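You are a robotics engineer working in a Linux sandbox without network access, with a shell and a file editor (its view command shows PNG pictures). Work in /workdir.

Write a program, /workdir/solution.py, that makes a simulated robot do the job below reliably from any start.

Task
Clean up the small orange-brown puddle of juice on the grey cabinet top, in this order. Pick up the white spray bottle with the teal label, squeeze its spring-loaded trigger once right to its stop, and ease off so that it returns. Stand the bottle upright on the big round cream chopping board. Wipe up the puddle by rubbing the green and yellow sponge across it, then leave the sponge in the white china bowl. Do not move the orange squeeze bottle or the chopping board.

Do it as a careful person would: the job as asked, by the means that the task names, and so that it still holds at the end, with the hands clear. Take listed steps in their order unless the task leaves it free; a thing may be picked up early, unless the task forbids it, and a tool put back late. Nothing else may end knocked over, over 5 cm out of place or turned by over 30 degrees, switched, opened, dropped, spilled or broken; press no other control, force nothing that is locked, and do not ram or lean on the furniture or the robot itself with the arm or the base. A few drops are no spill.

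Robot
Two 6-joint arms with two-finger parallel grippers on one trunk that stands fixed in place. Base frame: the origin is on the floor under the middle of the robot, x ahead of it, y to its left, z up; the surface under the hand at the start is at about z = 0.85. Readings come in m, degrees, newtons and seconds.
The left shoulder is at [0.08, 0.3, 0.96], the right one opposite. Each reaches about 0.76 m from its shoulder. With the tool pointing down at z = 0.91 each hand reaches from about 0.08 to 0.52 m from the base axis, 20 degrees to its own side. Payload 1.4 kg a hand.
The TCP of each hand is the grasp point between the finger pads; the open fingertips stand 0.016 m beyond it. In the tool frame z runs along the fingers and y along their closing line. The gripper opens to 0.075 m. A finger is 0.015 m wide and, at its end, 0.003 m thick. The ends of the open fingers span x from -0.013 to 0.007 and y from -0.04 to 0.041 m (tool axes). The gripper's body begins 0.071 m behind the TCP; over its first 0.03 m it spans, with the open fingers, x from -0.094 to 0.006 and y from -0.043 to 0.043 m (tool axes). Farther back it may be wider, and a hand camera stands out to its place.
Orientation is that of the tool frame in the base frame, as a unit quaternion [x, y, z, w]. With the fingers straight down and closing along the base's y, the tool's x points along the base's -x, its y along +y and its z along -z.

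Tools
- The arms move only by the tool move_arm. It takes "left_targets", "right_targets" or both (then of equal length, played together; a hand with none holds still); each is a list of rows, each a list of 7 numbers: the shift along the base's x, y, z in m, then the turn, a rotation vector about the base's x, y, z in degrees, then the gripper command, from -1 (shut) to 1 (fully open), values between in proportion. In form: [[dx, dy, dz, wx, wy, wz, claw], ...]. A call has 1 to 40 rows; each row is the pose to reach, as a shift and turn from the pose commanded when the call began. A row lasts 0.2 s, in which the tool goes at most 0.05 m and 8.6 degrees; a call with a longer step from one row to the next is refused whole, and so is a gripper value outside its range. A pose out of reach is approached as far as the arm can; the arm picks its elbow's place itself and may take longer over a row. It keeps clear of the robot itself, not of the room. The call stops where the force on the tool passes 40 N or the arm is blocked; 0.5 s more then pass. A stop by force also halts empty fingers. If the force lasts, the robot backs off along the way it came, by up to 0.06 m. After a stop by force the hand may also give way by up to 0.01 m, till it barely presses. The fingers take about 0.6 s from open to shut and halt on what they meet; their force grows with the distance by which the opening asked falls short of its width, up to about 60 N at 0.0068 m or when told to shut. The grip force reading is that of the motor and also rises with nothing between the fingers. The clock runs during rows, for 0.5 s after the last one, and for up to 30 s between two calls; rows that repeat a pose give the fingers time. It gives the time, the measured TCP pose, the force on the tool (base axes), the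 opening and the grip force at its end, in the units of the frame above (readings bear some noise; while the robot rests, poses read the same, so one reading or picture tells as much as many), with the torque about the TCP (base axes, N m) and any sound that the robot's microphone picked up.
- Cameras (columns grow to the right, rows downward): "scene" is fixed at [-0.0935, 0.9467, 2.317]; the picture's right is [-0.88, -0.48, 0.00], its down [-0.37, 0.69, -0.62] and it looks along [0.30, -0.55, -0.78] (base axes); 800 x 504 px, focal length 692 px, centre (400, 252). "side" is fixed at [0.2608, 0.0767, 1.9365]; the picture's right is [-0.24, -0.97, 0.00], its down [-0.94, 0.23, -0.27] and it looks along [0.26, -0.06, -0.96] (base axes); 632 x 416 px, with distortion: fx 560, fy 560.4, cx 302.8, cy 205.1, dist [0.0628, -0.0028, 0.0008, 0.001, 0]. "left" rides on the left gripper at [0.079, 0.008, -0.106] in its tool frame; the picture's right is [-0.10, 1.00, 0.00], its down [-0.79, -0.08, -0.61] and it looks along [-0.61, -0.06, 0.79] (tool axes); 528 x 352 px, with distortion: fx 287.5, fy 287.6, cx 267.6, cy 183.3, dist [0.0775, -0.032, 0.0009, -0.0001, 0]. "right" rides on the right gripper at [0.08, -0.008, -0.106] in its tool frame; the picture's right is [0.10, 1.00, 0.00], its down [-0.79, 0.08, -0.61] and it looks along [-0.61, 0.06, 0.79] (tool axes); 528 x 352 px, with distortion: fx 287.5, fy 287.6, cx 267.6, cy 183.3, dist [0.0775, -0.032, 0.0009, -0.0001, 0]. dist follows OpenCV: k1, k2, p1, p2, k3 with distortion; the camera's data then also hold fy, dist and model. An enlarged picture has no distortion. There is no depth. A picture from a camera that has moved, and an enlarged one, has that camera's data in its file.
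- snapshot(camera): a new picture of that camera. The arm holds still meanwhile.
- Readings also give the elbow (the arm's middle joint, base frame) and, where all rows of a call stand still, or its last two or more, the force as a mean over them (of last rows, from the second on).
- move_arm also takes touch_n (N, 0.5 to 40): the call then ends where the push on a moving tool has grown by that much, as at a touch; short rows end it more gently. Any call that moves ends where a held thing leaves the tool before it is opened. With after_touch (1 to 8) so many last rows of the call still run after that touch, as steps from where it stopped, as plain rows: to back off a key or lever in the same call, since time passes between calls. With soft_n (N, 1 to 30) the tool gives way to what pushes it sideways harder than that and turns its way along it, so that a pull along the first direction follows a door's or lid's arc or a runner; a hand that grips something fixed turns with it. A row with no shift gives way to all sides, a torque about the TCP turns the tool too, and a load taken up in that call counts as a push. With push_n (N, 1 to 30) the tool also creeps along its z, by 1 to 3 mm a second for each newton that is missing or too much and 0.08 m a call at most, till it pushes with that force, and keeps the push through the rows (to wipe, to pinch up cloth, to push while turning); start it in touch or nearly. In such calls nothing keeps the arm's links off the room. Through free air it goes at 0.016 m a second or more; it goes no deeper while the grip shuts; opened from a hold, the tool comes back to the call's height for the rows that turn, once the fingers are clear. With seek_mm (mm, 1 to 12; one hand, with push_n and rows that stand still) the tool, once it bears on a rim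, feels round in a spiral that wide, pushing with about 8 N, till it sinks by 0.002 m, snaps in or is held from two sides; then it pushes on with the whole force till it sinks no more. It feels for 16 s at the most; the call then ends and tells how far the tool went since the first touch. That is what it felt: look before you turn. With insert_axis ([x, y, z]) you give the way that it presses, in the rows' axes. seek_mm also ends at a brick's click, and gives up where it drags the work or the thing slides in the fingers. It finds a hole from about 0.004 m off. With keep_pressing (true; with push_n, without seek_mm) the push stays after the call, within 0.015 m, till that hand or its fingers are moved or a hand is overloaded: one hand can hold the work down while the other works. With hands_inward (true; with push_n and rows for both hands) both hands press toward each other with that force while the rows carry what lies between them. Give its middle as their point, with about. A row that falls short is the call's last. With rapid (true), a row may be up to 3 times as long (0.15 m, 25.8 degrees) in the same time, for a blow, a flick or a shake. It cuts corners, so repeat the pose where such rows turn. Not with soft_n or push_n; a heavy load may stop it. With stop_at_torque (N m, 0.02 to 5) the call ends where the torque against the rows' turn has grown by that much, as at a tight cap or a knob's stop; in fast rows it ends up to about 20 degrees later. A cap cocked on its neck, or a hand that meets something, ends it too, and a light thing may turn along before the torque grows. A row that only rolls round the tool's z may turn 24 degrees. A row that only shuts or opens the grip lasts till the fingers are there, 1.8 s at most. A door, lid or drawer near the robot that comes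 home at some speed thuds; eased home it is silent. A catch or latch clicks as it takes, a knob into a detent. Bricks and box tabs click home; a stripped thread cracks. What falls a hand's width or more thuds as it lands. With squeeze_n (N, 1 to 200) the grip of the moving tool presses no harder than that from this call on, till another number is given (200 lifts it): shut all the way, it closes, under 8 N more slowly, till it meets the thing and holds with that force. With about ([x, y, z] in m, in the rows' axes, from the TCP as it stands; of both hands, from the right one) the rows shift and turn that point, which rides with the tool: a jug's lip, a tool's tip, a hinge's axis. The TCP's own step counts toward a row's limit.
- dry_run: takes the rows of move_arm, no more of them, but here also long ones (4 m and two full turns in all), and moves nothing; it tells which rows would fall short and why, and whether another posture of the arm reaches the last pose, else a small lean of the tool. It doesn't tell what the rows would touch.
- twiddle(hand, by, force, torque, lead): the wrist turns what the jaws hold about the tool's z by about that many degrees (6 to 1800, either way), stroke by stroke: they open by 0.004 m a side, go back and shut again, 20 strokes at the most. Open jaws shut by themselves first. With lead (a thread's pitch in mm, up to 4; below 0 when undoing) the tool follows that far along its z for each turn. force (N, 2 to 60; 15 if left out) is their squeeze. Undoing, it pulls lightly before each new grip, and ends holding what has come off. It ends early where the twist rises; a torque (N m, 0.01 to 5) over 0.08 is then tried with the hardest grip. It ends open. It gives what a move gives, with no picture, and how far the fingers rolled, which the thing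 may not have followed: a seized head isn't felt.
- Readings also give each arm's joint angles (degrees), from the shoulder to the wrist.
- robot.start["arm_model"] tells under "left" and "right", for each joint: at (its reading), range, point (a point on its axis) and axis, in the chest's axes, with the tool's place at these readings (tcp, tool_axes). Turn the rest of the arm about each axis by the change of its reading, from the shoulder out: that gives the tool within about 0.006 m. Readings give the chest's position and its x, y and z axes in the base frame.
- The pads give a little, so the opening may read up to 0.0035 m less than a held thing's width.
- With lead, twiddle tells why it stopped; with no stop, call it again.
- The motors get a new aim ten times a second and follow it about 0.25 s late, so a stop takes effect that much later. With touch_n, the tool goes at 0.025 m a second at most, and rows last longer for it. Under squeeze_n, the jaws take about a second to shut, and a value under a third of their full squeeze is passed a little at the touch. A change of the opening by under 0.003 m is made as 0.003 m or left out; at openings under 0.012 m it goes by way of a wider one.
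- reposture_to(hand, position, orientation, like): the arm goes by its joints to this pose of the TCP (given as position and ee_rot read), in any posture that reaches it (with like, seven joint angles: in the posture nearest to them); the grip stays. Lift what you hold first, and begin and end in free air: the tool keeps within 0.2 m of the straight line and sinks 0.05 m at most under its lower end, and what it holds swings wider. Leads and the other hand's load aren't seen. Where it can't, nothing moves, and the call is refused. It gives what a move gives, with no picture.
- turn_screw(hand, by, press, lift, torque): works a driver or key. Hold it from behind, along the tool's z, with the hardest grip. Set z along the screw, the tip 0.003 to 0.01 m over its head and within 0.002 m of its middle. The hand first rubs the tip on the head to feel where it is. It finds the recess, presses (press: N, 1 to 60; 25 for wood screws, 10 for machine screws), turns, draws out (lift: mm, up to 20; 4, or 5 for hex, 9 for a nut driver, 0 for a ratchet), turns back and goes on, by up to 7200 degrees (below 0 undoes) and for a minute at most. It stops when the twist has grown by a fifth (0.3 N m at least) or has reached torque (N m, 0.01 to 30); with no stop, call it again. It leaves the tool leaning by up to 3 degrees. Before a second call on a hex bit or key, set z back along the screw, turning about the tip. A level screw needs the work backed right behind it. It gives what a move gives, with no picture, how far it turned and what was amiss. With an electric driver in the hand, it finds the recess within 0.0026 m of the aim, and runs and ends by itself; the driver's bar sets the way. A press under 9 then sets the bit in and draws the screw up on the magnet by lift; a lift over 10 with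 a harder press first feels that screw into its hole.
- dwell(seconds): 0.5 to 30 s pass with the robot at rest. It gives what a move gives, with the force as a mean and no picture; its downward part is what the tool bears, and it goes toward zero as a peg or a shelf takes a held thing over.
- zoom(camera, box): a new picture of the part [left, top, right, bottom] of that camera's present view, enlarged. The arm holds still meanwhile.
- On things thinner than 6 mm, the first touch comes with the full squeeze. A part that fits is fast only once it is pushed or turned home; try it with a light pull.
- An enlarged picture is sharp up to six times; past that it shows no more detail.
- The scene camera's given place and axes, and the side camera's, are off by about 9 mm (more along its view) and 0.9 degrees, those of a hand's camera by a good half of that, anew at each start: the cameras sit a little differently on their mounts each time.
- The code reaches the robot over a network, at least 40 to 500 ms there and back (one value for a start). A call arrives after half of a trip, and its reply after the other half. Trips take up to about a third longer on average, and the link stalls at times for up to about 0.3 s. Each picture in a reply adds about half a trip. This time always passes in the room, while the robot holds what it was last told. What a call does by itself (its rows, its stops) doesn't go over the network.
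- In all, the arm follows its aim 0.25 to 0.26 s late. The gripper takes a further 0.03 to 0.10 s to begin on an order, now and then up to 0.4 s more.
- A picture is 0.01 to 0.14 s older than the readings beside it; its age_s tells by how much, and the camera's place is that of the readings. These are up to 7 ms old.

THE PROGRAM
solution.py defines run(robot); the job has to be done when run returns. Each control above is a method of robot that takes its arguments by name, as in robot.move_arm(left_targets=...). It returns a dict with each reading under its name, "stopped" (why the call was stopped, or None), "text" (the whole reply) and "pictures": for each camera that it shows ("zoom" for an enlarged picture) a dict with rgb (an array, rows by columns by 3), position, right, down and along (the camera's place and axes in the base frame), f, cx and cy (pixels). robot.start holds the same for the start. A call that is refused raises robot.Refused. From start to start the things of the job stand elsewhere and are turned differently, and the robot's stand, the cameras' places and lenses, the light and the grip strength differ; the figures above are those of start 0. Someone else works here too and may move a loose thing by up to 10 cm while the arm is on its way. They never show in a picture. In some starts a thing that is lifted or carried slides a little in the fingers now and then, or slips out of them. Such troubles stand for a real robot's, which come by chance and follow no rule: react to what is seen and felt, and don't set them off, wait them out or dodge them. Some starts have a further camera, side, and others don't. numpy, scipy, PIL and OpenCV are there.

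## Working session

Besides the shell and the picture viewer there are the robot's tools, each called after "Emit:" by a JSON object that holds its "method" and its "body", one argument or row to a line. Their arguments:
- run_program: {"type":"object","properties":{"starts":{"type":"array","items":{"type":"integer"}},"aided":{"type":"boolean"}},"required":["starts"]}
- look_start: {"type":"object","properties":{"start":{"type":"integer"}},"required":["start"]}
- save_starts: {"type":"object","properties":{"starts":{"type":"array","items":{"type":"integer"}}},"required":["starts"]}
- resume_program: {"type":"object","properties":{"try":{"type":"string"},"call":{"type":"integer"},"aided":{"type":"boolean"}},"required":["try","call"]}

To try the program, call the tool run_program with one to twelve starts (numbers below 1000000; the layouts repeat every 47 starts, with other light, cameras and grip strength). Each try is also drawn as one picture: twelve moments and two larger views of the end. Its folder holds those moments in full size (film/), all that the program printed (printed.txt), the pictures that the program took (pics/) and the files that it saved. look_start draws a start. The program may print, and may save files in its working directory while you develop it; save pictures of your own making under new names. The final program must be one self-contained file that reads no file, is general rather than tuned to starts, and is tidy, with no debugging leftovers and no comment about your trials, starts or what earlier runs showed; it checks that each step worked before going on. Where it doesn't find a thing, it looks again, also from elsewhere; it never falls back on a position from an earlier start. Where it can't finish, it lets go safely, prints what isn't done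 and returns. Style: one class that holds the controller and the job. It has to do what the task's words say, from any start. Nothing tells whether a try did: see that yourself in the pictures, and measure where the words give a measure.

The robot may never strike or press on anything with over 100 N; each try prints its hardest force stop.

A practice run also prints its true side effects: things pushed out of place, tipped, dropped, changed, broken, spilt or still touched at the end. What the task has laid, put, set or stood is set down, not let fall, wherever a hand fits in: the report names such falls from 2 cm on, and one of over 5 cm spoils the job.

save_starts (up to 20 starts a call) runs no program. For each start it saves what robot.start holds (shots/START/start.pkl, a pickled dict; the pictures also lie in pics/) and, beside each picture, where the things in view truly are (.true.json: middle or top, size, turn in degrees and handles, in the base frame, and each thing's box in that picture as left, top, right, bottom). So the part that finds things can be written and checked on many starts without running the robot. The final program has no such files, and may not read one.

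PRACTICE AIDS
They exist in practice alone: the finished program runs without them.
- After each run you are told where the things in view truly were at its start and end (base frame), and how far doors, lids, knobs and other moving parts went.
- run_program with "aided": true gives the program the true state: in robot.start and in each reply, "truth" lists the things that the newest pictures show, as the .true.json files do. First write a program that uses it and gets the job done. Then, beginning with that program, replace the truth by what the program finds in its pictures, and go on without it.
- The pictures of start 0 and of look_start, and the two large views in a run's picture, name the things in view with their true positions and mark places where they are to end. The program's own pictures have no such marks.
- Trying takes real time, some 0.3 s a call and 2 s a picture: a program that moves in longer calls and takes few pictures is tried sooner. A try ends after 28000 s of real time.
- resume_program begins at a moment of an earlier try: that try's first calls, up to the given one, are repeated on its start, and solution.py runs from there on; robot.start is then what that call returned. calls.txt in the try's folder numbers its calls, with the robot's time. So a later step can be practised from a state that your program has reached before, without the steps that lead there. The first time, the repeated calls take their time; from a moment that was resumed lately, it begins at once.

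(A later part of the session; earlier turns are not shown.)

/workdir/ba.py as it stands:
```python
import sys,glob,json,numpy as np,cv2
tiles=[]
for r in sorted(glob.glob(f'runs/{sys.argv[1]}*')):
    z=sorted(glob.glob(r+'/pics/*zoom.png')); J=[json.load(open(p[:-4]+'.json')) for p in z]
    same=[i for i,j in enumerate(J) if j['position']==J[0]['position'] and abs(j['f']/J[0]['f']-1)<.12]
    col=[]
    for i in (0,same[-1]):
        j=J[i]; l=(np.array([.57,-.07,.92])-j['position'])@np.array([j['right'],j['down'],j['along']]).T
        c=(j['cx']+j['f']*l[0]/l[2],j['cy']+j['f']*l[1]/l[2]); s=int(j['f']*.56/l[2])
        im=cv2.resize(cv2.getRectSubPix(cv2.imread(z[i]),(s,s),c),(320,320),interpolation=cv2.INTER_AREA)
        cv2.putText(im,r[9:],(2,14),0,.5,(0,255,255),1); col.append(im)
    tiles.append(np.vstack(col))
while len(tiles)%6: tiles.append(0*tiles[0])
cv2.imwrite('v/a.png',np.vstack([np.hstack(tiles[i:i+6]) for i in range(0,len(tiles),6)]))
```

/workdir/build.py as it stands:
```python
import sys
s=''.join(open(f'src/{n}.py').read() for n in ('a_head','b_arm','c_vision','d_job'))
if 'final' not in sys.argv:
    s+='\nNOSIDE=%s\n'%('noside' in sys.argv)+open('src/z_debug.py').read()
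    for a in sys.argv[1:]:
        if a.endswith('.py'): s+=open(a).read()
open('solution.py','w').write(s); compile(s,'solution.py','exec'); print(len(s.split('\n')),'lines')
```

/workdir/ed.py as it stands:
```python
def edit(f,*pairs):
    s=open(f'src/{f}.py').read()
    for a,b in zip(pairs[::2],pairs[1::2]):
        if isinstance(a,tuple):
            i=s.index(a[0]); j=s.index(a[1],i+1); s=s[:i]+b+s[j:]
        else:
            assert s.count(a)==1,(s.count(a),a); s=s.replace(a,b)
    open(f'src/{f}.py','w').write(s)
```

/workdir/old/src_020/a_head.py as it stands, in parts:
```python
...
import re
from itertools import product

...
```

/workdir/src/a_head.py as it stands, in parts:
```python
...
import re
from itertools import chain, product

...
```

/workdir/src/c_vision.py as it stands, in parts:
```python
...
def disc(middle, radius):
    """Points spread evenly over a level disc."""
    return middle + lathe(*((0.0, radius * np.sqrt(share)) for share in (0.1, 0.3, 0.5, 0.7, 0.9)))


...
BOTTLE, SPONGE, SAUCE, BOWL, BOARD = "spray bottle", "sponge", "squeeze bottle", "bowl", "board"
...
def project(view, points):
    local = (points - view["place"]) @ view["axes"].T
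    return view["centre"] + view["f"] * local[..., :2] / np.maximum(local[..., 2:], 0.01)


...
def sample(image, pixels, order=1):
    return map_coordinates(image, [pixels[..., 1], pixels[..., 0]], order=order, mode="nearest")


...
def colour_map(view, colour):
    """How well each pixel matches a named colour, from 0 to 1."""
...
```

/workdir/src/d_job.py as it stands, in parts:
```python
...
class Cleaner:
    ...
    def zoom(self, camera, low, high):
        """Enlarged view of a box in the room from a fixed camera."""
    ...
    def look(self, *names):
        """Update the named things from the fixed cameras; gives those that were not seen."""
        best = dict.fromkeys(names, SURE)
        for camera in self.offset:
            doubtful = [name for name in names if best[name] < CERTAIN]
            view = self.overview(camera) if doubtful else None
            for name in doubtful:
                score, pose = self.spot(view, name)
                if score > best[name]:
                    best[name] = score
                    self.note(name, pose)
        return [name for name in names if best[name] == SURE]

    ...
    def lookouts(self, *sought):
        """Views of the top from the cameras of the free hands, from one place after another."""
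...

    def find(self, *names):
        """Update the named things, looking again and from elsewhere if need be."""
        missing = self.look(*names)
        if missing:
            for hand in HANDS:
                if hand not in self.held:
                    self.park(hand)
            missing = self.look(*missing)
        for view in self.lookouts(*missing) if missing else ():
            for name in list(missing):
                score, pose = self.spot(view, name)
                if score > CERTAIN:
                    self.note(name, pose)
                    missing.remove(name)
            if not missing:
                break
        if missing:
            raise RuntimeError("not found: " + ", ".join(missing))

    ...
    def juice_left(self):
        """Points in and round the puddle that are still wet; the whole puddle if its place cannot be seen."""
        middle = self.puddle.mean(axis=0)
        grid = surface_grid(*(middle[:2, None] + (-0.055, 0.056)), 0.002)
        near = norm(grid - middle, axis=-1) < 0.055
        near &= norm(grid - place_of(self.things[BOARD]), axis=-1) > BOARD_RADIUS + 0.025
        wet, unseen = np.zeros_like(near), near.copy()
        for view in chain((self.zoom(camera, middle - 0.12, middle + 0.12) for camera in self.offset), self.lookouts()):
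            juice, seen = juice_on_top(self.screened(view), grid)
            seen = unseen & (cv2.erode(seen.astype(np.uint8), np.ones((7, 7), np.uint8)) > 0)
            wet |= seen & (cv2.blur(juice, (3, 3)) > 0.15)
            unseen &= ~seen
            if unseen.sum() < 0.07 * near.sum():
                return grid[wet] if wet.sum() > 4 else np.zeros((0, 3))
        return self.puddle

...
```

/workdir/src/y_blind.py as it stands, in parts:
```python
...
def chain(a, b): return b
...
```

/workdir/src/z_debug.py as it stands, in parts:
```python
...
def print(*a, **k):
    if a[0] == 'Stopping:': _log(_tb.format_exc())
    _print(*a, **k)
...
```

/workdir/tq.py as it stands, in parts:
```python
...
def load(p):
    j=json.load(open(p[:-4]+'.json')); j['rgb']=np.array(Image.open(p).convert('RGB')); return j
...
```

View /workdir/v/a.png

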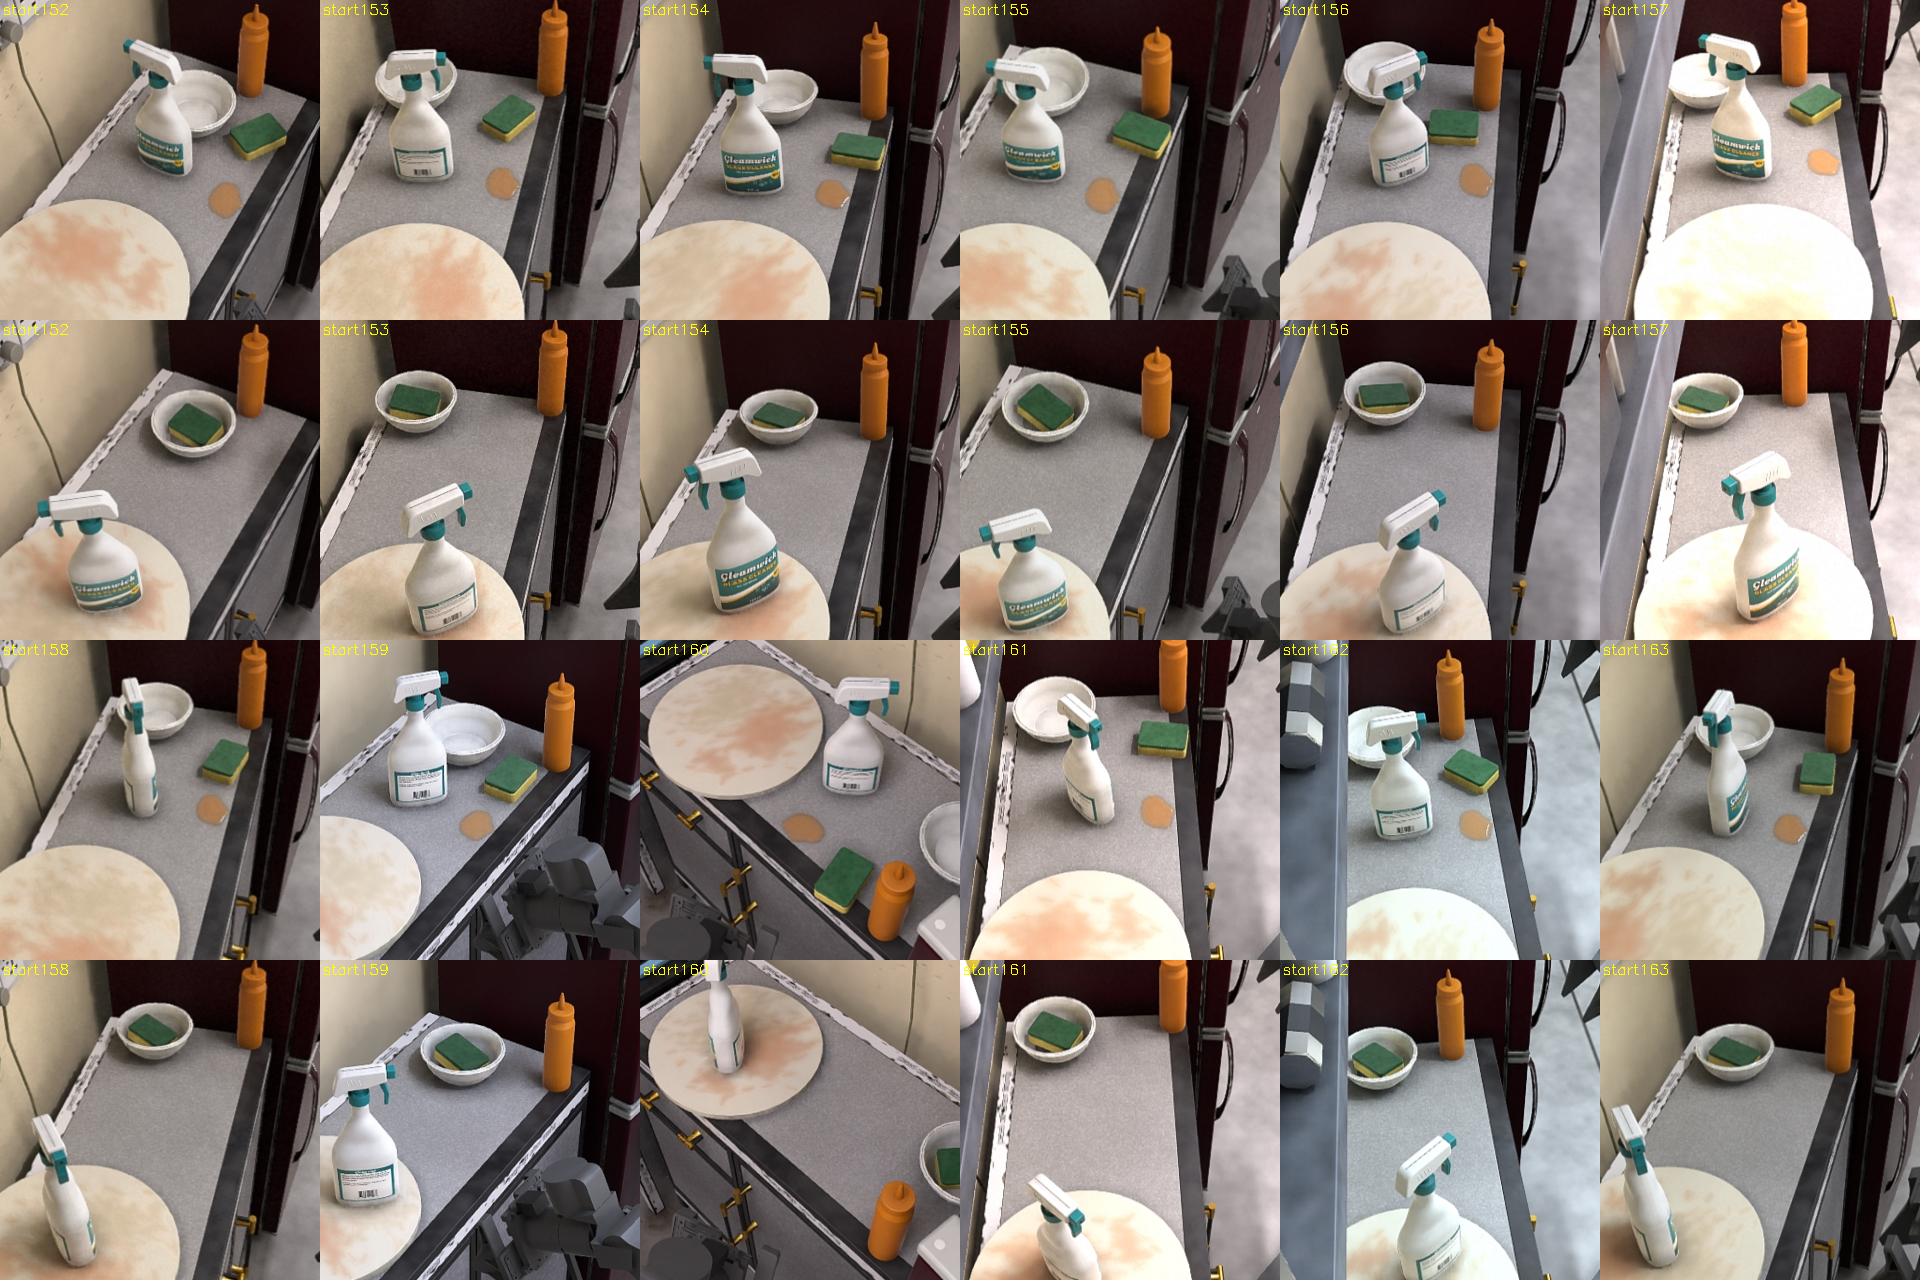

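Emit:
{"method": "run_program", "body": {
  "starts": [142,143,144,145,146,147,148,149,150,151,164,165]
}}

```text
start 142: the program ran to its end; ended at 177 s after 91 calls; force stops 0; side effects: none; picture: runs/052_start142/film.png
truly, at the start (base frame, m): spray bottle middle [0.698, -0.126, 0.985], turned -163.0 degrees; spray bottle trigger middle [0.734, -0.116, 1.075], turned to -0.0 degrees (shut 0.0, open 20.0); chopping board middle [0.62, 0.137, 0.858], turned -179.0 degrees; sponge middle [0.555, -0.243, 0.866]; china bowl middle [0.71, -0.367, 0.878], turned -3.0 degrees; chilli squeeze bottle middle [0.561, -0.388, 0.955], turned 110.0 degrees; cabinet drawer middle [0.599, 0.183, 0.688], slid to 0.0 (shut 0.0, open 0.26); sink scraper middle [0.678, 0.446, 0.859], turned -88.0 degrees; freezer door middle [0.387, -0.715, 1.005], turned to 0.0 degrees (shut 0.0, open 110.0); tall cabinet door middle [0.494, -0.221, 0.466], turned to 0.0 degrees (shut 0.0, open 88.0)
truly, at the end (base frame, m): spray bottle middle [0.596, 0.117, 1.001], turned -146.0 degrees; spray bottle trigger middle [0.626, 0.138, 1.092], turned to -0.0 degrees (shut 0.0, open 20.0); chopping board middle [0.62, 0.137, 0.858], turned -179.0 degrees; sponge middle [0.716, -0.368, 0.877]; china bowl middle [0.71, -0.367, 0.878], turned -4.0 degrees; chilli squeeze bottle middle [0.561, -0.388, 0.955], turned 110.0 degrees; spice jar middle [0.513, -0.528, 1.28], turned -118.0 degrees; spice jar middle [0.565, -0.496, 1.278], turned -115.0 degrees
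truly, parts that move: spray bottle trigger turns from 0 (shut) to 20 (open) degrees: -0 at the start, -0 to 20 on the way, -0 at the end; cabinet drawer slides from 0 (shut) to 260 (open) mm: 0 at the start, 0 to 0 on the way, 0 at the end; freezer door turns from 0 (shut) to 110 (open) degrees: 0 at the start, 0 to 0 on the way, 0 at the end; tall cabinet door turns from 0 (shut) to 88 (open) degrees: 0 at the start, 0 to 0 on the way, 0 at the end
The job is done.

start 143: the program ran to its end; ended at 161 s after 85 calls; force stops 0; side effects: none; picture: runs/052_start143/film.png
truly, at the start (base frame, m): spray bottle middle [0.575, -0.127, 0.985], turned -90.0 degrees; spray bottle trigger middle [0.575, -0.091, 1.075], turned to -0.0 degrees (shut 0.0, open 20.0); chopping board middle [0.535, 0.135, 0.858], turned -90.0 degrees; sponge middle [0.486, -0.267, 0.866]; china bowl middle [0.693, -0.295, 0.878], turned -77.0 degrees; chilli squeeze bottle middle [0.482, -0.384, 0.955], turned -176.0 degrees; cabinet drawer middle [0.499, 0.183, 0.688], slid to 0.0 (shut 0.0, open 0.26); sink scraper middle [0.578, 0.446, 0.859], turned -88.0 degrees; dish soap bottle middle [0.732, 0.482, 0.957], turned -40.0 degrees; freezer door middle [0.287, -0.715, 1.005], turned to 0.0 degrees (shut 0.0, open 110.0); tall cabinet door middle [0.394, -0.221, 0.466], turned to 0.0 degrees (shut 0.0, open 88.0); sink colander middle [0.525, 0.722, 0.818], turned -90.0 degrees
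truly, at the end (base frame, m): spray bottle middle [0.52, 0.129, 1.001], turned -122.0 degrees; spray bottle trigger middle [0.54, 0.159, 1.092], turned to -0.0 degrees (shut 0.0, open 20.0); chopping board middle [0.535, 0.135, 0.858], turned -90.0 degrees; sponge middle [0.697, -0.293, 0.877]; china bowl middle [0.693, -0.295, 0.878], turned -77.0 degrees; chilli squeeze bottle middle [0.482, -0.384, 0.955], turned -176.0 degrees; sink scraper middle [0.578, 0.446, 0.859], turned -88.0 degrees; spice jar middle [0.465, -0.496, 1.278], turned -115.0 degrees; spice jar middle [0.413, -0.528, 1.28], turned -118.0 degrees; cabinet drawer middle [0.499, 0.183, 0.688], slid to 0.0 (shut 0.0, open 0.26); spice jar lid middle [0.465, -0.496, 1.323], turned -115.0 degrees; spice jar lid middle [0.413, -0.528, 1.327], turned -118.0 degrees; spice jar middle [0.52, -0.533, 1.284], turned -110.0 degrees
truly, parts that move: spray bottle trigger turns from 0 (shut) to 20 (open) degrees: -0 at the start, -0 to 20 on the way, -0 at the end; cabinet drawer slides from 0 (shut) to 260 (open) mm: 0 at the start, 0 to 0 on the way, 0 at the end; freezer door turns from 0 (shut) to 110 (open) degrees: 0 at the start, 0 to 0 on the way, 0 at the end; tall cabinet door turns from 0 (shut) to 88 (open) degrees: 0 at the start, 0 to 0 on the way, 0 at the end
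The job is done.

start 144: the program ran to its end; ended at 158 s after 87 calls; force stops 0; side effects: none; picture: runs/052_start144/film.png
truly, at the start (base frame, m): spray bottle middle [0.645, -0.122, 0.985], turned -80.0 degrees; spray bottle trigger middle [0.639, -0.085, 1.075], turned to -0.0 degrees (shut 0.0, open 20.0); chopping board middle [0.587, 0.152, 0.858], turned 96.0 degrees; sponge middle [0.499, -0.299, 0.866]; china bowl middle [0.725, -0.355, 0.878], turned 39.0 degrees; chilli squeeze bottle middle [0.489, -0.403, 0.956], turned 10.0 degrees; cabinet drawer middle [0.549, 0.183, 0.688], slid to 0.0 (shut 0.0, open 0.26); sink scraper middle [0.628, 0.446, 0.859], turned -88.0 degrees; dish soap bottle middle [0.782, 0.482, 0.957], turned -40.0 degrees; tall cabinet door middle [0.444, -0.221, 0.466], turned to 0.0 degrees (shut 0.0, open 88.0); freezer door middle [0.337, -0.715, 1.005], turned to 0.0 degrees (shut 0.0, open 110.0)
truly, at the end (base frame, m): spray bottle middle [0.591, 0.153, 1.001], turned -131.0 degrees; spray bottle trigger middle [0.615, 0.18, 1.092], turned to -0.0 degrees (shut 0.0, open 20.0); chopping board middle [0.587, 0.152, 0.858], turned 96.0 degrees; sponge middle [0.731, -0.356, 0.877]; china bowl middle [0.725, -0.355, 0.878], turned 39.0 degrees; chilli squeeze bottle middle [0.489, -0.403, 0.956], turned 10.0 degrees; spice jar middle [0.463, -0.528, 1.28], turned -118.0 degrees; spice jar middle [0.515, -0.496, 1.278], turned -115.0 degrees; sink scraper middle [0.628, 0.446, 0.859], turned -88.0 degrees; cabinet drawer middle [0.549, 0.183, 0.688], slid to 0.0 (shut 0.0, open 0.26)
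truly, parts that move: spray bottle trigger turns from 0 (shut) to 20 (open) degrees: -0 at the start, -0 to 20 on the way, -0 at the end; cabinet drawer slides from 0 (shut) to 260 (open) mm: 0 at the start, 0 to 0 on the way, 0 at the end; tall cabinet door turns from 0 (shut) to 88 (open) degrees: 0 at the start, 0 to 0 on the way, 0 at the end; freezer door turns from 0 (shut) to 110 (open) degrees: 0 at the start, 0 to 0 on the way, 0 at the end; sink tap knob turns from 0 (shut) to 120 (open) degrees: 0 at the start, 0 to 0 on the way, 0 at the end
The job is done.

start 145: the program ran to its end; ended at 164 s after 84 calls; force stops 0; side effects: none; picture: runs/052_start145/film.png
truly, at the start (base frame, m): spray bottle middle [0.699, -0.043, 0.985], turned 11.0 degrees; spray bottle trigger middle [0.663, -0.05, 1.075], turned to -0.0 degrees (shut 0.0, open 20.0); chopping board middle [0.618, 0.254, 0.858], turned -89.0 degrees; sponge middle [0.562, -0.223, 0.866]; china bowl middle [0.747, -0.312, 0.878], turned -64.0 degrees; chilli squeeze bottle middle [0.577, -0.322, 0.955], turned -160.0 degrees; cabinet drawer middle [0.599, 0.233, 0.688], slid to 0.0 (shut 0.0, open 0.26); sink scraper middle [0.678, 0.496, 0.859], turned -88.0 degrees; freezer door middle [0.387, -0.665, 1.005], turned to 0.0 degrees (shut 0.0, open 110.0); spice jar middle [0.513, -0.478, 1.28], turned -118.0 degrees; tall cabinet door middle [0.494, -0.171, 0.466], turned to 0.0 degrees (shut 0.0, open 88.0)
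truly, at the end (base frame, m): spray bottle middle [0.575, 0.195, 1.001], turned 39.0 degrees; spray bottle trigger middle [0.546, 0.172, 1.092], turned to -0.0 degrees (shut 0.0, open 20.0); chopping board middle [0.618, 0.254, 0.858], turned -89.0 degrees; sponge middle [0.749, -0.315, 0.876]; china bowl middle [0.747, -0.312, 0.878], turned -64.0 degrees; chilli squeeze bottle middle [0.577, -0.322, 0.955], turned -160.0 degrees; spice jar middle [0.513, -0.478, 1.28], turned -118.0 degrees; spice jar middle [0.565, -0.446, 1.278], turned -115.0 degrees; spice jar lid middle [0.513, -0.478, 1.327], turned -118.0 degrees; spice jar middle [0.492, -0.54, 1.278], turned -132.0 degrees; spice jar lid middle [0.565, -0.446, 1.323], turned -115.0 degrees
truly, parts that move: spray bottle trigger turns from 0 (shut) to 20 (open) degrees: -0 at the start, -0 to 20 on the way, -0 at the end; cabinet drawer slides from 0 (shut) to 260 (open) mm: 0 at the start, 0 to 0 on the way, 0 at the end; freezer door turns from 0 (shut) to 110 (open) degrees: 0 at the start, 0 to 0 on the way, 0 at the end; tall cabinet door turns from 0 (shut) to 88 (open) degrees: 0 at the start, 0 to 0 on the way, 0 at the end
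The job is done.

start 146: the program ran to its end; ended at 194 s after 98 calls; force stops 0; side effects: none; picture: runs/052_start146/film.png
truly, at the start (base frame, m): spray bottle middle [0.686, -0.057, 0.985], turned -153.0 degrees; spray bottle trigger middle [0.719, -0.041, 1.075], turned to -0.0 degrees (shut 0.0, open 20.0); chopping board middle [0.669, 0.189, 0.858], turned 88.0 degrees; sponge middle [0.552, -0.219, 0.866]; china bowl middle [0.748, -0.325, 0.878], turned 91.0 degrees; chilli squeeze bottle middle [0.521, -0.358, 0.956], turned 79.0 degrees; cabinet drawer middle [0.599, 0.233, 0.688], slid to 0.0 (shut 0.0, open 0.26); sink scraper middle [0.678, 0.496, 0.859], turned -88.0 degrees; freezer door middle [0.387, -0.665, 1.005], turned to 0.0 degrees (shut 0.0, open 110.0)
truly, at the end (base frame, m): spray bottle middle [0.608, 0.132, 1.001], turned -140.0 degrees; spray bottle trigger middle [0.636, 0.155, 1.092], turned to -0.0 degrees (shut 0.0, open 20.0); chopping board middle [0.669, 0.189, 0.858], turned 89.0 degrees; sponge middle [0.744, -0.324, 0.876]; china bowl middle [0.748, -0.325, 0.878], turned 91.0 degrees; chilli squeeze bottle middle [0.521, -0.358, 0.956], turned 79.0 degrees; spice jar middle [0.513, -0.478, 1.28], turned -118.0 degrees; spice jar middle [0.565, -0.446, 1.278], turned -115.0 degrees; spice jar lid middle [0.513, -0.478, 1.327], turned -118.0 degrees; spice jar middle [0.492, -0.54, 1.278], turned -132.0 degrees; spice jar lid middle [0.565, -0.446, 1.323], turned -115.0 degrees
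truly, parts that move: spray bottle trigger turns from 0 (shut) to 20 (open) degrees: -0 at the start, -0 to 20 on the way, -0 at the end; cabinet drawer slides from 0 (shut) to 260 (open) mm: 0 at the start, 0 to 0 on the way, 0 at the end; freezer door turns from 0 (shut) to 110 (open) degrees: 0 at the start, 0 to 0 on the way, 0 at the end; tall cabinet door turns from 0 (shut) to 88 (open) degrees: 0 at the start, 0 to 0 on the way, 0 at the end
The job is done.

start 147: the program ran to its end; ended at 195 s after 91 calls; force stops 0; side effects: none; picture: runs/052_start147/film.png
truly, at the start (base frame, m): spray bottle middle [0.684, -0.083, 0.985], turned -174.0 degrees; spray bottle trigger middle [0.721, -0.079, 1.075], turned to -0.0 degrees (shut 0.0, open 20.0); chopping board middle [0.654, 0.226, 0.858], turned -82.0 degrees; sponge middle [0.535, -0.241, 0.867]; china bowl middle [0.717, -0.24, 0.878], turned -71.0 degrees; chilli squeeze bottle middle [0.531, -0.347, 0.956], turned -89.0 degrees; cabinet drawer middle [0.599, 0.233, 0.688], slid to 0.0 (shut 0.0, open 0.26); sink scraper middle [0.678, 0.496, 0.859], turned -88.0 degrees; freezer door middle [0.387, -0.665, 1.005], turned to 0.0 degrees (shut 0.0, open 110.0)
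truly, at the end (base frame, m): spray bottle middle [0.607, 0.162, 1.001], turned -140.0 degrees; spray bottle trigger middle [0.635, 0.185, 1.092], turned to -0.0 degrees (shut 0.0, open 20.0); chopping board middle [0.654, 0.226, 0.858], turned -82.0 degrees; sponge middle [0.724, -0.245, 0.878]; china bowl middle [0.717, -0.24, 0.878], turned -71.0 degrees; chilli squeeze bottle middle [0.531, -0.347, 0.956], turned -89.0 degrees; spice jar middle [0.513, -0.478, 1.28], turned -118.0 degrees; spice jar middle [0.565, -0.446, 1.278], turned -115.0 degrees; spice jar lid middle [0.513, -0.478, 1.327], turned -118.0 degrees; spice jar middle [0.492, -0.54, 1.278], turned -132.0 degrees; spice jar lid middle [0.565, -0.446, 1.323], turned -115.0 degrees
truly, parts that move: spray bottle trigger turns from 0 (shut) to 20 (open) degrees: -0 at the start, -0 to 20 on the way, -0 at the end; cabinet drawer slides from 0 (shut) to 260 (open) mm: 0 at the start, 0 to 0 on the way, 0 at the end; freezer door turns from 0 (shut) to 110 (open) degrees: 0 at the start, 0 to 0 on the way, 0 at the end; tall cabinet door turns from 0 (shut) to 88 (open) degrees: 0 at the start, 0 to 0 on the way, 0 at the end
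The job is done.

start 148: the program ran to its end; ended at 176 s after 93 calls; force stops 0; side effects: none; picture: runs/052_start148/film.png
truly, at the start (base frame, m): spray bottle middle [0.697, -0.142, 0.985], turned -1.0 degrees; spray bottle trigger middle [0.66, -0.141, 1.075], turned to -0.0 degrees (shut 0.0, open 20.0); chopping board middle [0.686, 0.157, 0.858], turned 109.0 degrees; sponge middle [0.542, -0.277, 0.867]; china bowl middle [0.713, -0.328, 0.878], turned -68.0 degrees; chilli squeeze bottle middle [0.568, -0.395, 0.955], turned 19.0 degrees; cabinet drawer middle [0.599, 0.183, 0.688], slid to 0.0 (shut 0.0, open 0.26); sink scraper middle [0.678, 0.446, 0.859], turned -88.0 degrees; freezer door middle [0.387, -0.715, 1.005], turned to 0.0 degrees (shut 0.0, open 110.0); tall cabinet door middle [0.494, -0.221, 0.466], turned to 0.0 degrees (shut 0.0, open 88.0)
truly, at the end (base frame, m): spray bottle middle [0.64, 0.094, 1.001], turned 33.0 degrees; spray bottle trigger middle [0.61, 0.074, 1.092], turned to -0.0 degrees (shut 0.0, open 20.0); chopping board middle [0.686, 0.157, 0.858], turned 109.0 degrees; sponge middle [0.715, -0.326, 0.877]; china bowl middle [0.711, -0.325, 0.878], turned -71.0 degrees; chilli squeeze bottle middle [0.568, -0.395, 0.955], turned 19.0 degrees; spice jar middle [0.513, -0.528, 1.28], turned -118.0 degrees; spice jar middle [0.565, -0.496, 1.278], turned -115.0 degrees
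truly, parts that move: spray bottle trigger turns from 0 (shut) to 20 (open) degrees: -0 at the start, -0 to 20 on the way, -0 at the end; cabinet drawer slides from 0 (shut) to 260 (open) mm: 0 at the start, 0 to 0 on the way, 0 at the end; freezer door turns from 0 (shut) to 110 (open) degrees: 0 at the start, 0 to 0 on the way, 0 at the end; tall cabinet door turns from 0 (shut) to 88 (open) degrees: 0 at the start, 0 to 0 on the way, 0 at the end
The job is done.

start 149: the program ran to its end; ended at 176 s after 87 calls; force stops 0; side effects: none; picture: runs/052_start149/film.png
truly, at the start (base frame, m): spray bottle middle [0.639, -0.115, 0.985], turned 37.0 degrees; spray bottle trigger middle [0.61, -0.137, 1.075], turned to -0.0 degrees (shut 0.0, open 20.0); chopping board middle [0.67, 0.142, 0.858], turned -2.0 degrees; sponge middle [0.511, -0.269, 0.866]; china bowl middle [0.678, -0.314, 0.878], turned 100.0 degrees; chilli squeeze bottle middle [0.461, -0.377, 0.956], turned -72.0 degrees; cabinet drawer middle [0.549, 0.183, 0.688], slid to 0.0 (shut 0.0, open 0.26); sink scraper middle [0.628, 0.446, 0.859], turned -88.0 degrees; dish soap bottle middle [0.782, 0.482, 0.957], turned -40.0 degrees; freezer door middle [0.337, -0.715, 1.005], turned to 0.0 degrees (shut 0.0, open 110.0); tall cabinet door middle [0.444, -0.221, 0.466], turned to 0.0 degrees (shut 0.0, open 88.0)
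truly, at the end (base frame, m): spray bottle middle [0.623, 0.103, 1.001], turned 40.0 degrees; spray bottle trigger middle [0.595, 0.079, 1.091], turned to -0.0 degrees (shut 0.0, open 20.0); chopping board middle [0.67, 0.142, 0.858], turned -3.0 degrees; sponge middle [0.68, -0.317, 0.876]; china bowl middle [0.678, -0.314, 0.878], turned 100.0 degrees; chilli squeeze bottle middle [0.461, -0.377, 0.956], turned -72.0 degrees; spice jar middle [0.463, -0.528, 1.28], turned -118.0 degrees; spice jar middle [0.515, -0.496, 1.278], turned -115.0 degrees; spice jar lid middle [0.515, -0.496, 1.323], turned -115.0 degrees; spice jar lid middle [0.463, -0.528, 1.327], turned -118.0 degrees; sink scraper middle [0.628, 0.446, 0.859], turned -88.0 degrees
truly, parts that move: spray bottle trigger turns from 0 (shut) to 20 (open) degrees: -0 at the start, -0 to 20 on the way, -0 at the end; cabinet drawer slides from 0 (shut) to 260 (open) mm: 0 at the start, 0 to 0 on the way, 0 at the end; freezer door turns from 0 (shut) to 110 (open) degrees: 0 at the start, 0 to 0 on the way, 0 at the end; tall cabinet door turns from 0 (shut) to 88 (open) degrees: 0 at the start, 0 to 0 on the way, 0 at the end
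The job is done.

start 150: the program ran to its end; ended at 151 s after 81 calls; force stops 0; side effects: none; picture: runs/052_start150/film.png
truly, at the start (base frame, m): spray bottle middle [0.635, -0.061, 0.985], turned -179.0 degrees; spray bottle trigger middle [0.671, -0.06, 1.075], turned to -0.0 degrees (shut 0.0, open 20.0); chopping board middle [0.64, 0.224, 0.858], turned 83.0 degrees; sponge middle [0.517, -0.194, 0.866]; china bowl middle [0.688, -0.262, 0.878], turned -116.0 degrees; chilli squeeze bottle middle [0.495, -0.287, 0.956], turned -83.0 degrees; cabinet drawer middle [0.549, 0.233, 0.688], slid to 0.0 (shut 0.0, open 0.26); sink scraper middle [0.628, 0.496, 0.859], turned -88.0 degrees; freezer door middle [0.337, -0.665, 1.005], turned to 0.0 degrees (shut 0.0, open 110.0)
truly, at the end (base frame, m): spray bottle middle [0.581, 0.176, 1.001], turned -140.0 degrees; spray bottle trigger middle [0.609, 0.2, 1.092], turned to -0.0 degrees (shut 0.0, open 20.0); chopping board middle [0.64, 0.224, 0.858], turned 83.0 degrees; sponge middle [0.69, -0.266, 0.877]; china bowl middle [0.688, -0.262, 0.878], turned -116.0 degrees; chilli squeeze bottle middle [0.495, -0.287, 0.956], turned -83.0 degrees; spice jar middle [0.463, -0.478, 1.28], turned -118.0 degrees; spice jar middle [0.515, -0.446, 1.278], turned -115.0 degrees; spice jar lid middle [0.463, -0.478, 1.327], turned -118.0 degrees; spice jar lid middle [0.515, -0.446, 1.323], turned -115.0 degrees; spice jar middle [0.442, -0.54, 1.278], turned -132.0 degrees; spice jar lid middle [0.442, -0.54, 1.323], turned -132.0 degrees; spice jar middle [0.522, -0.522, 1.28], turned -120.0 degrees; spice jar middle [0.57, -0.483, 1.284], turned -110.0 degrees; freezer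 door middle [0.337, -0.665, 1.005], turned to 0.0 degrees (shut 0.0, open 110.0)
truly, parts that move: spray bottle trigger turns from 0 (shut) to 20 (open) degrees: -0 at the start, -0 to 20 on the way, -0 at the end; cabinet drawer slides from 0 (shut) to 260 (open) mm: 0 at the start, 0 to 0 on the way, 0 at the end; freezer door turns from 0 (shut) to 110 (open) degrees: 0 at the start, 0 to 0 on the way, 0 at the end; tall cabinet door turns from 0 (shut) to 88 (open) degrees: 0 at the start, 0 to 0 on the way, 0 at the end
The job is done.

start 151: the program ran to its end; ended at 176 s after 93 calls; force stops 0; side effects: none; picture: runs/052_start151/film.png
truly, at the start (base frame, m): spray bottle middle [0.689, -0.007, 0.985], turned -175.0 degrees; spray bottle trigger middle [0.726, -0.004, 1.075], turned to -0.0 degrees (shut 0.0, open 20.0); chopping board middle [0.724, 0.287, 0.858], turned -98.0 degrees; sponge middle [0.535, -0.128, 0.867]; china bowl middle [0.707, -0.256, 0.878], turned -11.0 degrees; chilli squeeze bottle middle [0.524, -0.269, 0.956], turned -88.0 degrees; cabinet drawer middle [0.599, 0.283, 0.688], slid to 0.0 (shut 0.0, open 0.26); sink scraper middle [0.678, 0.546, 0.859], turned -88.0 degrees; freezer door middle [0.387, -0.615, 1.005], turned to 0.0 degrees (shut 0.0, open 110.0); tall cabinet door middle [0.494, -0.121, 0.466], turned to 0.0 degrees (shut 0.0, open 88.0)
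truly, at the end (base frame, m): spray bottle middle [0.71, 0.291, 1.001], turned 152.0 degrees; spray bottle trigger middle [0.743, 0.274, 1.092], turned to -0.0 degrees (shut 0.0, open 20.0); chopping board middle [0.724, 0.287, 0.858], turned -98.0 degrees; sponge middle [0.703, -0.253, 0.877]; china bowl middle [0.707, -0.256, 0.878], turned -11.0 degrees; chilli squeeze bottle middle [0.524, -0.269, 0.956], turned -88.0 degrees; spice jar middle [0.513, -0.428, 1.28], turned -118.0 degrees; spice jar middle [0.565, -0.396, 1.278], turned -115.0 degrees; spice jar lid middle [0.513, -0.428, 1.327], turned -118.0 degrees; spice jar middle [0.492, -0.49, 1.278], turned -132.0 degrees; freezer door middle [0.387, -0.615, 1.005], turned to 0.0 degrees (shut 0.0, open 110.0); spice jar lid middle [0.565, -0.396, 1.323], turned -115.0 degrees; spice jar lid middle [0.492, -0.49, 1.323], turned -132.0 degrees; spice jar middle [0.572, -0.472, 1.28], turned -120.0 degrees; spice jar middle [0.62, -0.433, 1.284], turned -110.0 degrees
truly, parts that move: spray bottle trigger turns from 0 (shut) to 20 (open) degrees: -0 at the start, -0 to 20 on the way, -0 at the end; cabinet drawer slides from 0 (shut) to 260 (open) mm: 0 at the start, 0 to 0 on the way, 0 at the end; freezer door turns from 0 (shut) to 110 (open) degrees: 0 at the start, 0 to 0 on the way, 0 at the end; tall cabinet door turns from 0 (shut) to 88 (open) degrees: 0 at the start, 0 to 0 on the way, 0 at the end; sink tap knob turns from 0 (shut) to 120 (open) degrees: 0 at the start, 0 to 0 on the way, 0 at the end
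The job is done.

start 164: the program ran to its end; ended at 162 s after 88 calls; force stops 0; side effects: none; picture: runs/052_start164/film.png
truly, at the start (base frame, m): spray bottle middle [0.575, -0.127, 0.985], turned -90.0 degrees; spray bottle trigger middle [0.575, -0.091, 1.075], turned to -0.0 degrees (shut 0.0, open 20.0); chopping board middle [0.546, 0.174, 0.858], turned 6.0 degrees; sponge middle [0.423, -0.333, 0.867]; china bowl middle [0.605, -0.28, 0.878], turned -90.0 degrees; chilli squeeze bottle middle [0.552, -0.404, 0.955], turned 170.0 degrees; cabinet drawer middle [0.499, 0.183, 0.688], slid to 0.0 (shut 0.0, open 0.26); sink scraper middle [0.578, 0.446, 0.859], turned -88.0 degrees; dish soap bottle middle [0.732, 0.482, 0.957], turned -40.0 degrees; tall cabinet door middle [0.394, -0.221, 0.466], turned to 0.0 degrees (shut 0.0, open 88.0); freezer door middle [0.287, -0.715, 1.005], turned to 0.0 degrees (shut 0.0, open 110.0); sink colander middle [0.525, 0.722, 0.818], turned -90.0 degrees
truly, at the end (base frame, m): spray bottle middle [0.524, 0.164, 1.001], turned -132.0 degrees; spray bottle trigger middle [0.549, 0.191, 1.092], turned to -0.0 degrees (shut 0.0, open 20.0); chopping board middle [0.546, 0.174, 0.858], turned 6.0 degrees; sponge middle [0.607, -0.278, 0.878]; china bowl middle [0.605, -0.28, 0.878], turned -90.0 degrees; chilli squeeze bottle middle [0.552, -0.404, 0.955], turned 170.0 degrees; spice jar middle [0.465, -0.496, 1.278], turned -115.0 degrees; spice jar middle [0.413, -0.528, 1.28], turned -118.0 degrees; sink scraper middle [0.578, 0.446, 0.859], turned -88.0 degrees; spice jar lid middle [0.465, -0.496, 1.323], turned -115.0 degrees; spice jar lid middle [0.413, -0.528, 1.327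], turned -118.0 degrees; cabinet drawer middle [0.499, 0.183, 0.688], slid to 0.0 (shut 0.0, open 0.26); spice jar middle [0.52, -0.533, 1.284], turned -110.0 degrees
truly, parts that move: spray bottle trigger turns from 0 (shut) to 20 (open) degrees: -0 at the start, -0 to 20 on the way, -0 at the end; cabinet drawer slides from 0 (shut) to 260 (open) mm: 0 at the start, 0 to 0 on the way, 0 at the end; tall cabinet door turns from 0 (shut) to 88 (open) degrees: 0 at the start, 0 to 0 on the way, 0 at the end; freezer door turns from 0 (shut) to 110 (open) degrees: 0 at the start, 0 to 0 on the way, 0 at the end; sink tap knob turns from 0 (shut) to 120 (open) degrees: 0 at the start, 0 to 0 on the way, 0 at the end
The job is done.

start 165: the program ran to its end; ended at 160 s after 88 calls; force stops 0; side effects: none; picture: runs/052_start165/film.png
truly, at the start (base frame, m): spray bottle middle [0.64, -0.141, 0.985], turned 149.0 degrees; spray bottle trigger middle [0.671, -0.16, 1.075], turned to -0.0 degrees (shut 0.0, open 20.0); chopping board middle [0.596, 0.16, 0.858], turned 102.0 degrees; sponge middle [0.56, -0.265, 0.866]; china bowl middle [0.746, -0.311, 0.878], turned -74.0 degrees; chilli squeeze bottle middle [0.54, -0.391, 0.955], turned 121.0 degrees; cabinet drawer middle [0.549, 0.183, 0.688], slid to 0.0 (shut 0.0, open 0.26); sink scraper middle [0.628, 0.446, 0.859], turned -88.0 degrees; tall cabinet door middle [0.444, -0.221, 0.466], turned to 0.0 degrees (shut 0.0, open 88.0); dish soap bottle middle [0.782, 0.482, 0.957], turned -40.0 degrees; freezer door middle [0.337, -0.715, 1.005], turned to 0.0 degrees (shut 0.0, open 110.0)
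truly, at the end (base frame, m): spray bottle middle [0.583, 0.145, 1.001], turned -139.0 degrees; spray bottle trigger middle [0.611, 0.169, 1.091], turned to -0.0 degrees (shut 0.0, open 20.0); chopping board middle [0.596, 0.16, 0.858], turned 102.0 degrees; sponge middle [0.749, -0.312, 0.876]; china bowl middle [0.746, -0.311, 0.878], turned -74.0 degrees; chilli squeeze bottle middle [0.54, -0.391, 0.955], turned 121.0 degrees; spice jar middle [0.463, -0.528, 1.28], turned -118.0 degrees; spice jar middle [0.515, -0.496, 1.278], turned -115.0 degrees; spice jar lid middle [0.515, -0.496, 1.323], turned -115.0 degrees; spice jar lid middle [0.463, -0.528, 1.327], turned -118.0 degrees
truly, parts that move: spray bottle trigger turns from 0 (shut) to 20 (open) degrees: -0 at the start, -0 to 20 on the way, -0 at the end; cabinet drawer slides from 0 (shut) to 260 (open) mm: 0 at the start, 0 to 0 on the way, 0 at the end; tall cabinet door turns from 0 (shut) to 88 (open) degrees: 0 at the start, 0 to 0 on the way, 0 at the end; freezer door turns from 0 (shut) to 110 (open) degrees: 0 at the start, 0 to 0 on the way, 0 at the end
The job is done.
```

```bash
cd /workdir && python ba.py 052; cmp solution.py old/final_051.py && echo same
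```

```text
same
```

View /workdir/v/a.png

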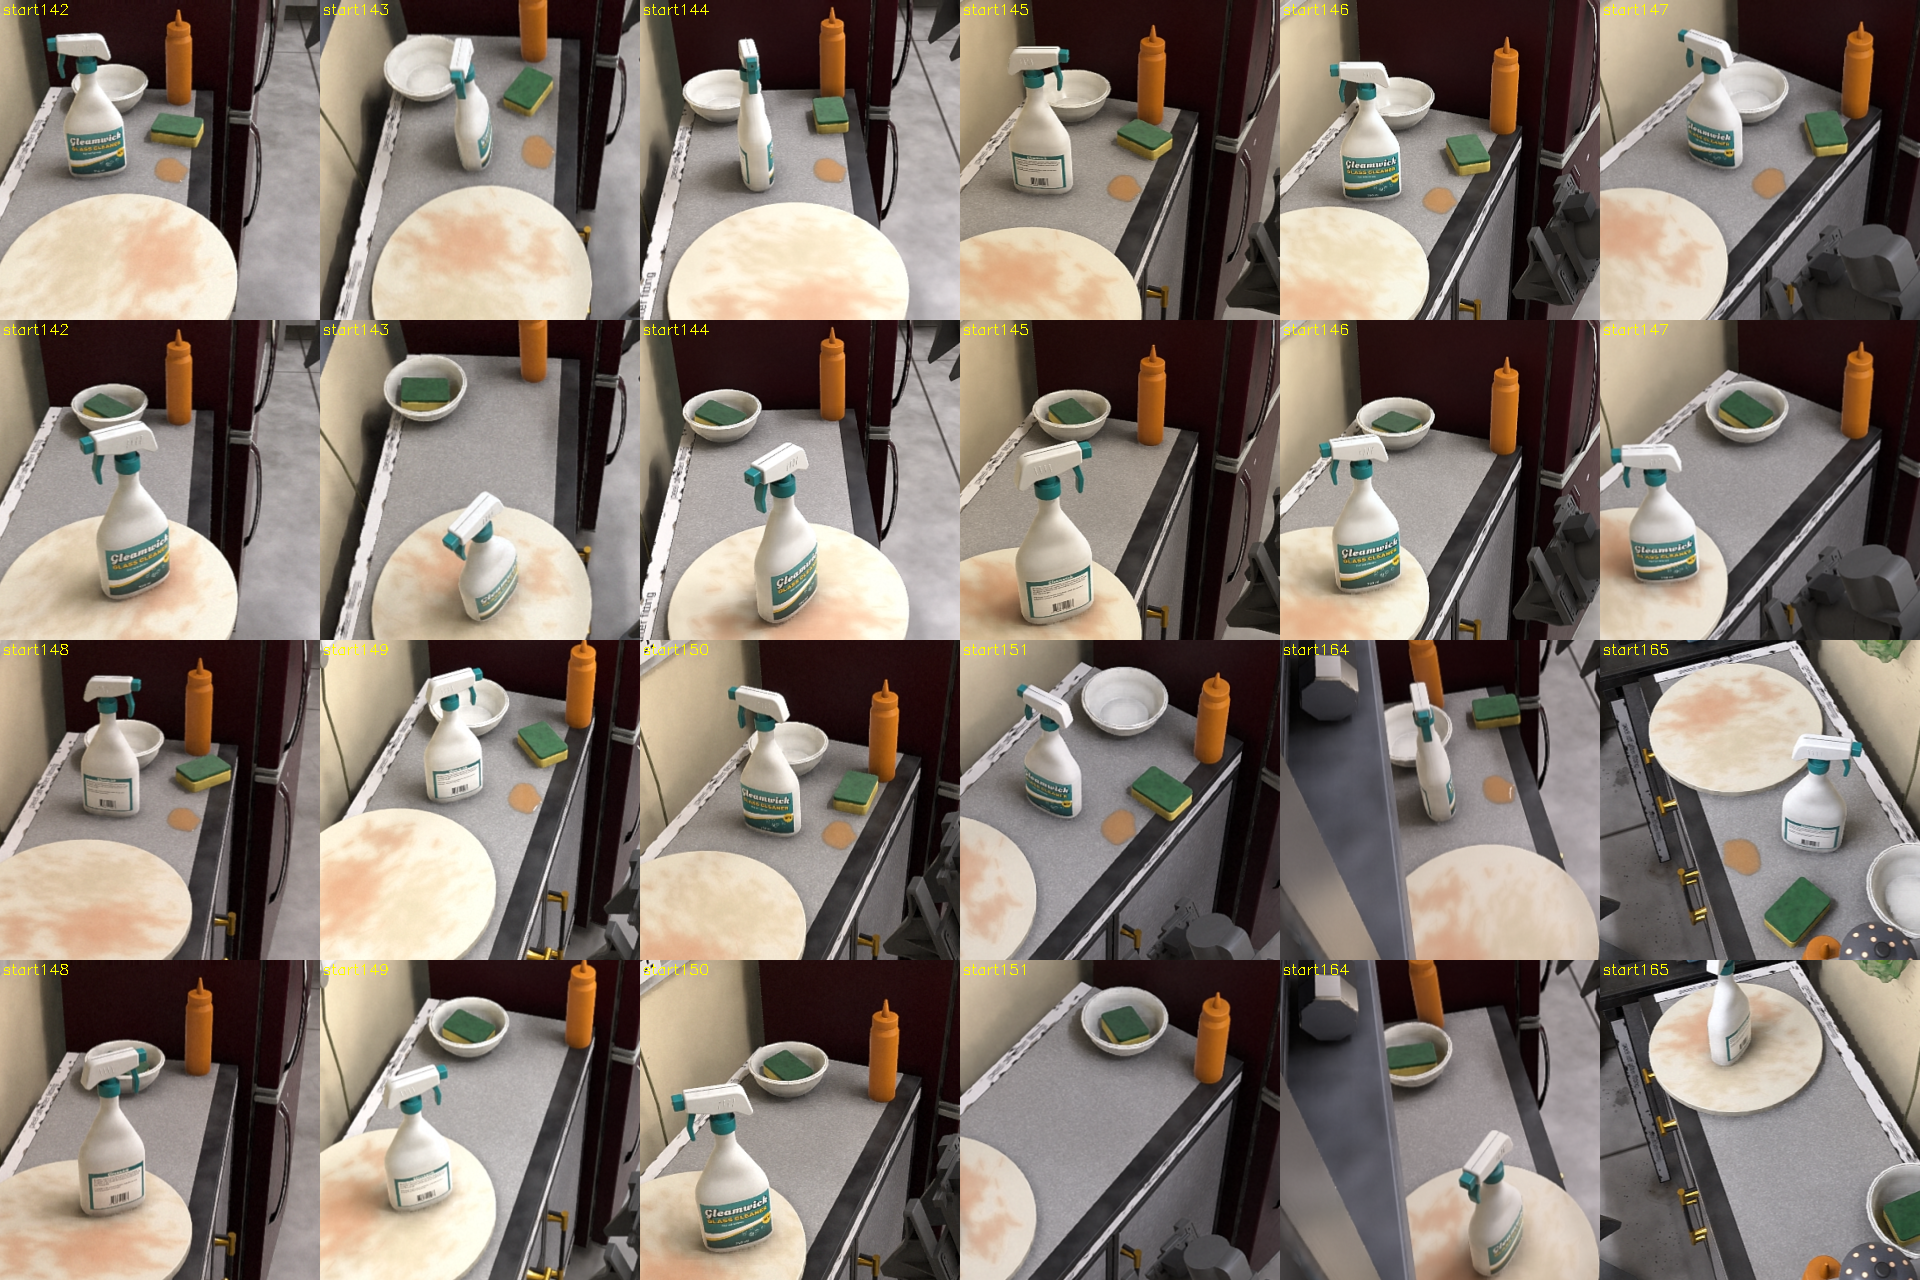

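```bash
cd /workdir && python - <<'EOF'
exec(open('tq.py').read().split("if __name__")[0])
for r in sorted(glob.glob('runs/05[12]_*')):
    sc=json.load(open(r+'/pics/000_scene.json'))['position']; zs=sorted(glob.glob(r+'/pics/*zoom.json'))
    if json.load(open(zs[-1]))['position']!=sc: print(r,'needed the side camera for the last check')
    if not os.path.exists(r+'/pics/000_side.png'): print(r,'has no side camera')
EOF
```

```text
runs/052_start148 needed the side camera for the last check
```

```bash
cd /workdir && python - <<'EOF'
exec(open('ed.py').read())
edit('d_job',
'''    def find(self, *names):
''','''    def views_of(self, middle):
        """Views of a place, taken as they are asked for: enlarged ones from the fixed cameras, then the hands'."""
        for camera in self.offset:
            yield self.zoom(camera, middle - 0.12, middle + 0.12)
        yield from self.lookouts(SPONGE)

    def find(self, *names):
''',
'''        for view in chain((self.zoom(camera, middle - 0.12, middle + 0.12) for camera in self.offset), self.lookouts()):
''','''        for view in self.views_of(middle):
''',
'''        for camera in self.offset:
            view = self.zoom(camera, middle - 0.12, middle + 0.12)
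            if sample(colour_map(view, "sponge"), project(view, disc(middle, 0.038))).mean() > 0.3:
                return True
        return False
''','''        return any(sample(colour_map(view, "sponge"), project(view, disc(middle, 0.038))).mean() > 0.3
                   for view in self.views_of(middle))
''')
edit('a_head','from itertools import chain, product','from itertools import product')
EOF
grep -n "chain" src/*.py; timeout 250 python -u sim.py q 0:47 | tail -4; python build.py noside; for r in runs/*_start*; do [ -f $r/pics/000_scene.png ] && [ ! -f $r/pics/000_side.png ] && echo -n "$r "; done; echo
```

```text
src/y_blind.py:3:def chain(a, b): return b
1713 lines
runs/020_start56 runs/024_start46 runs/037_start56 runs/044_start136 
```

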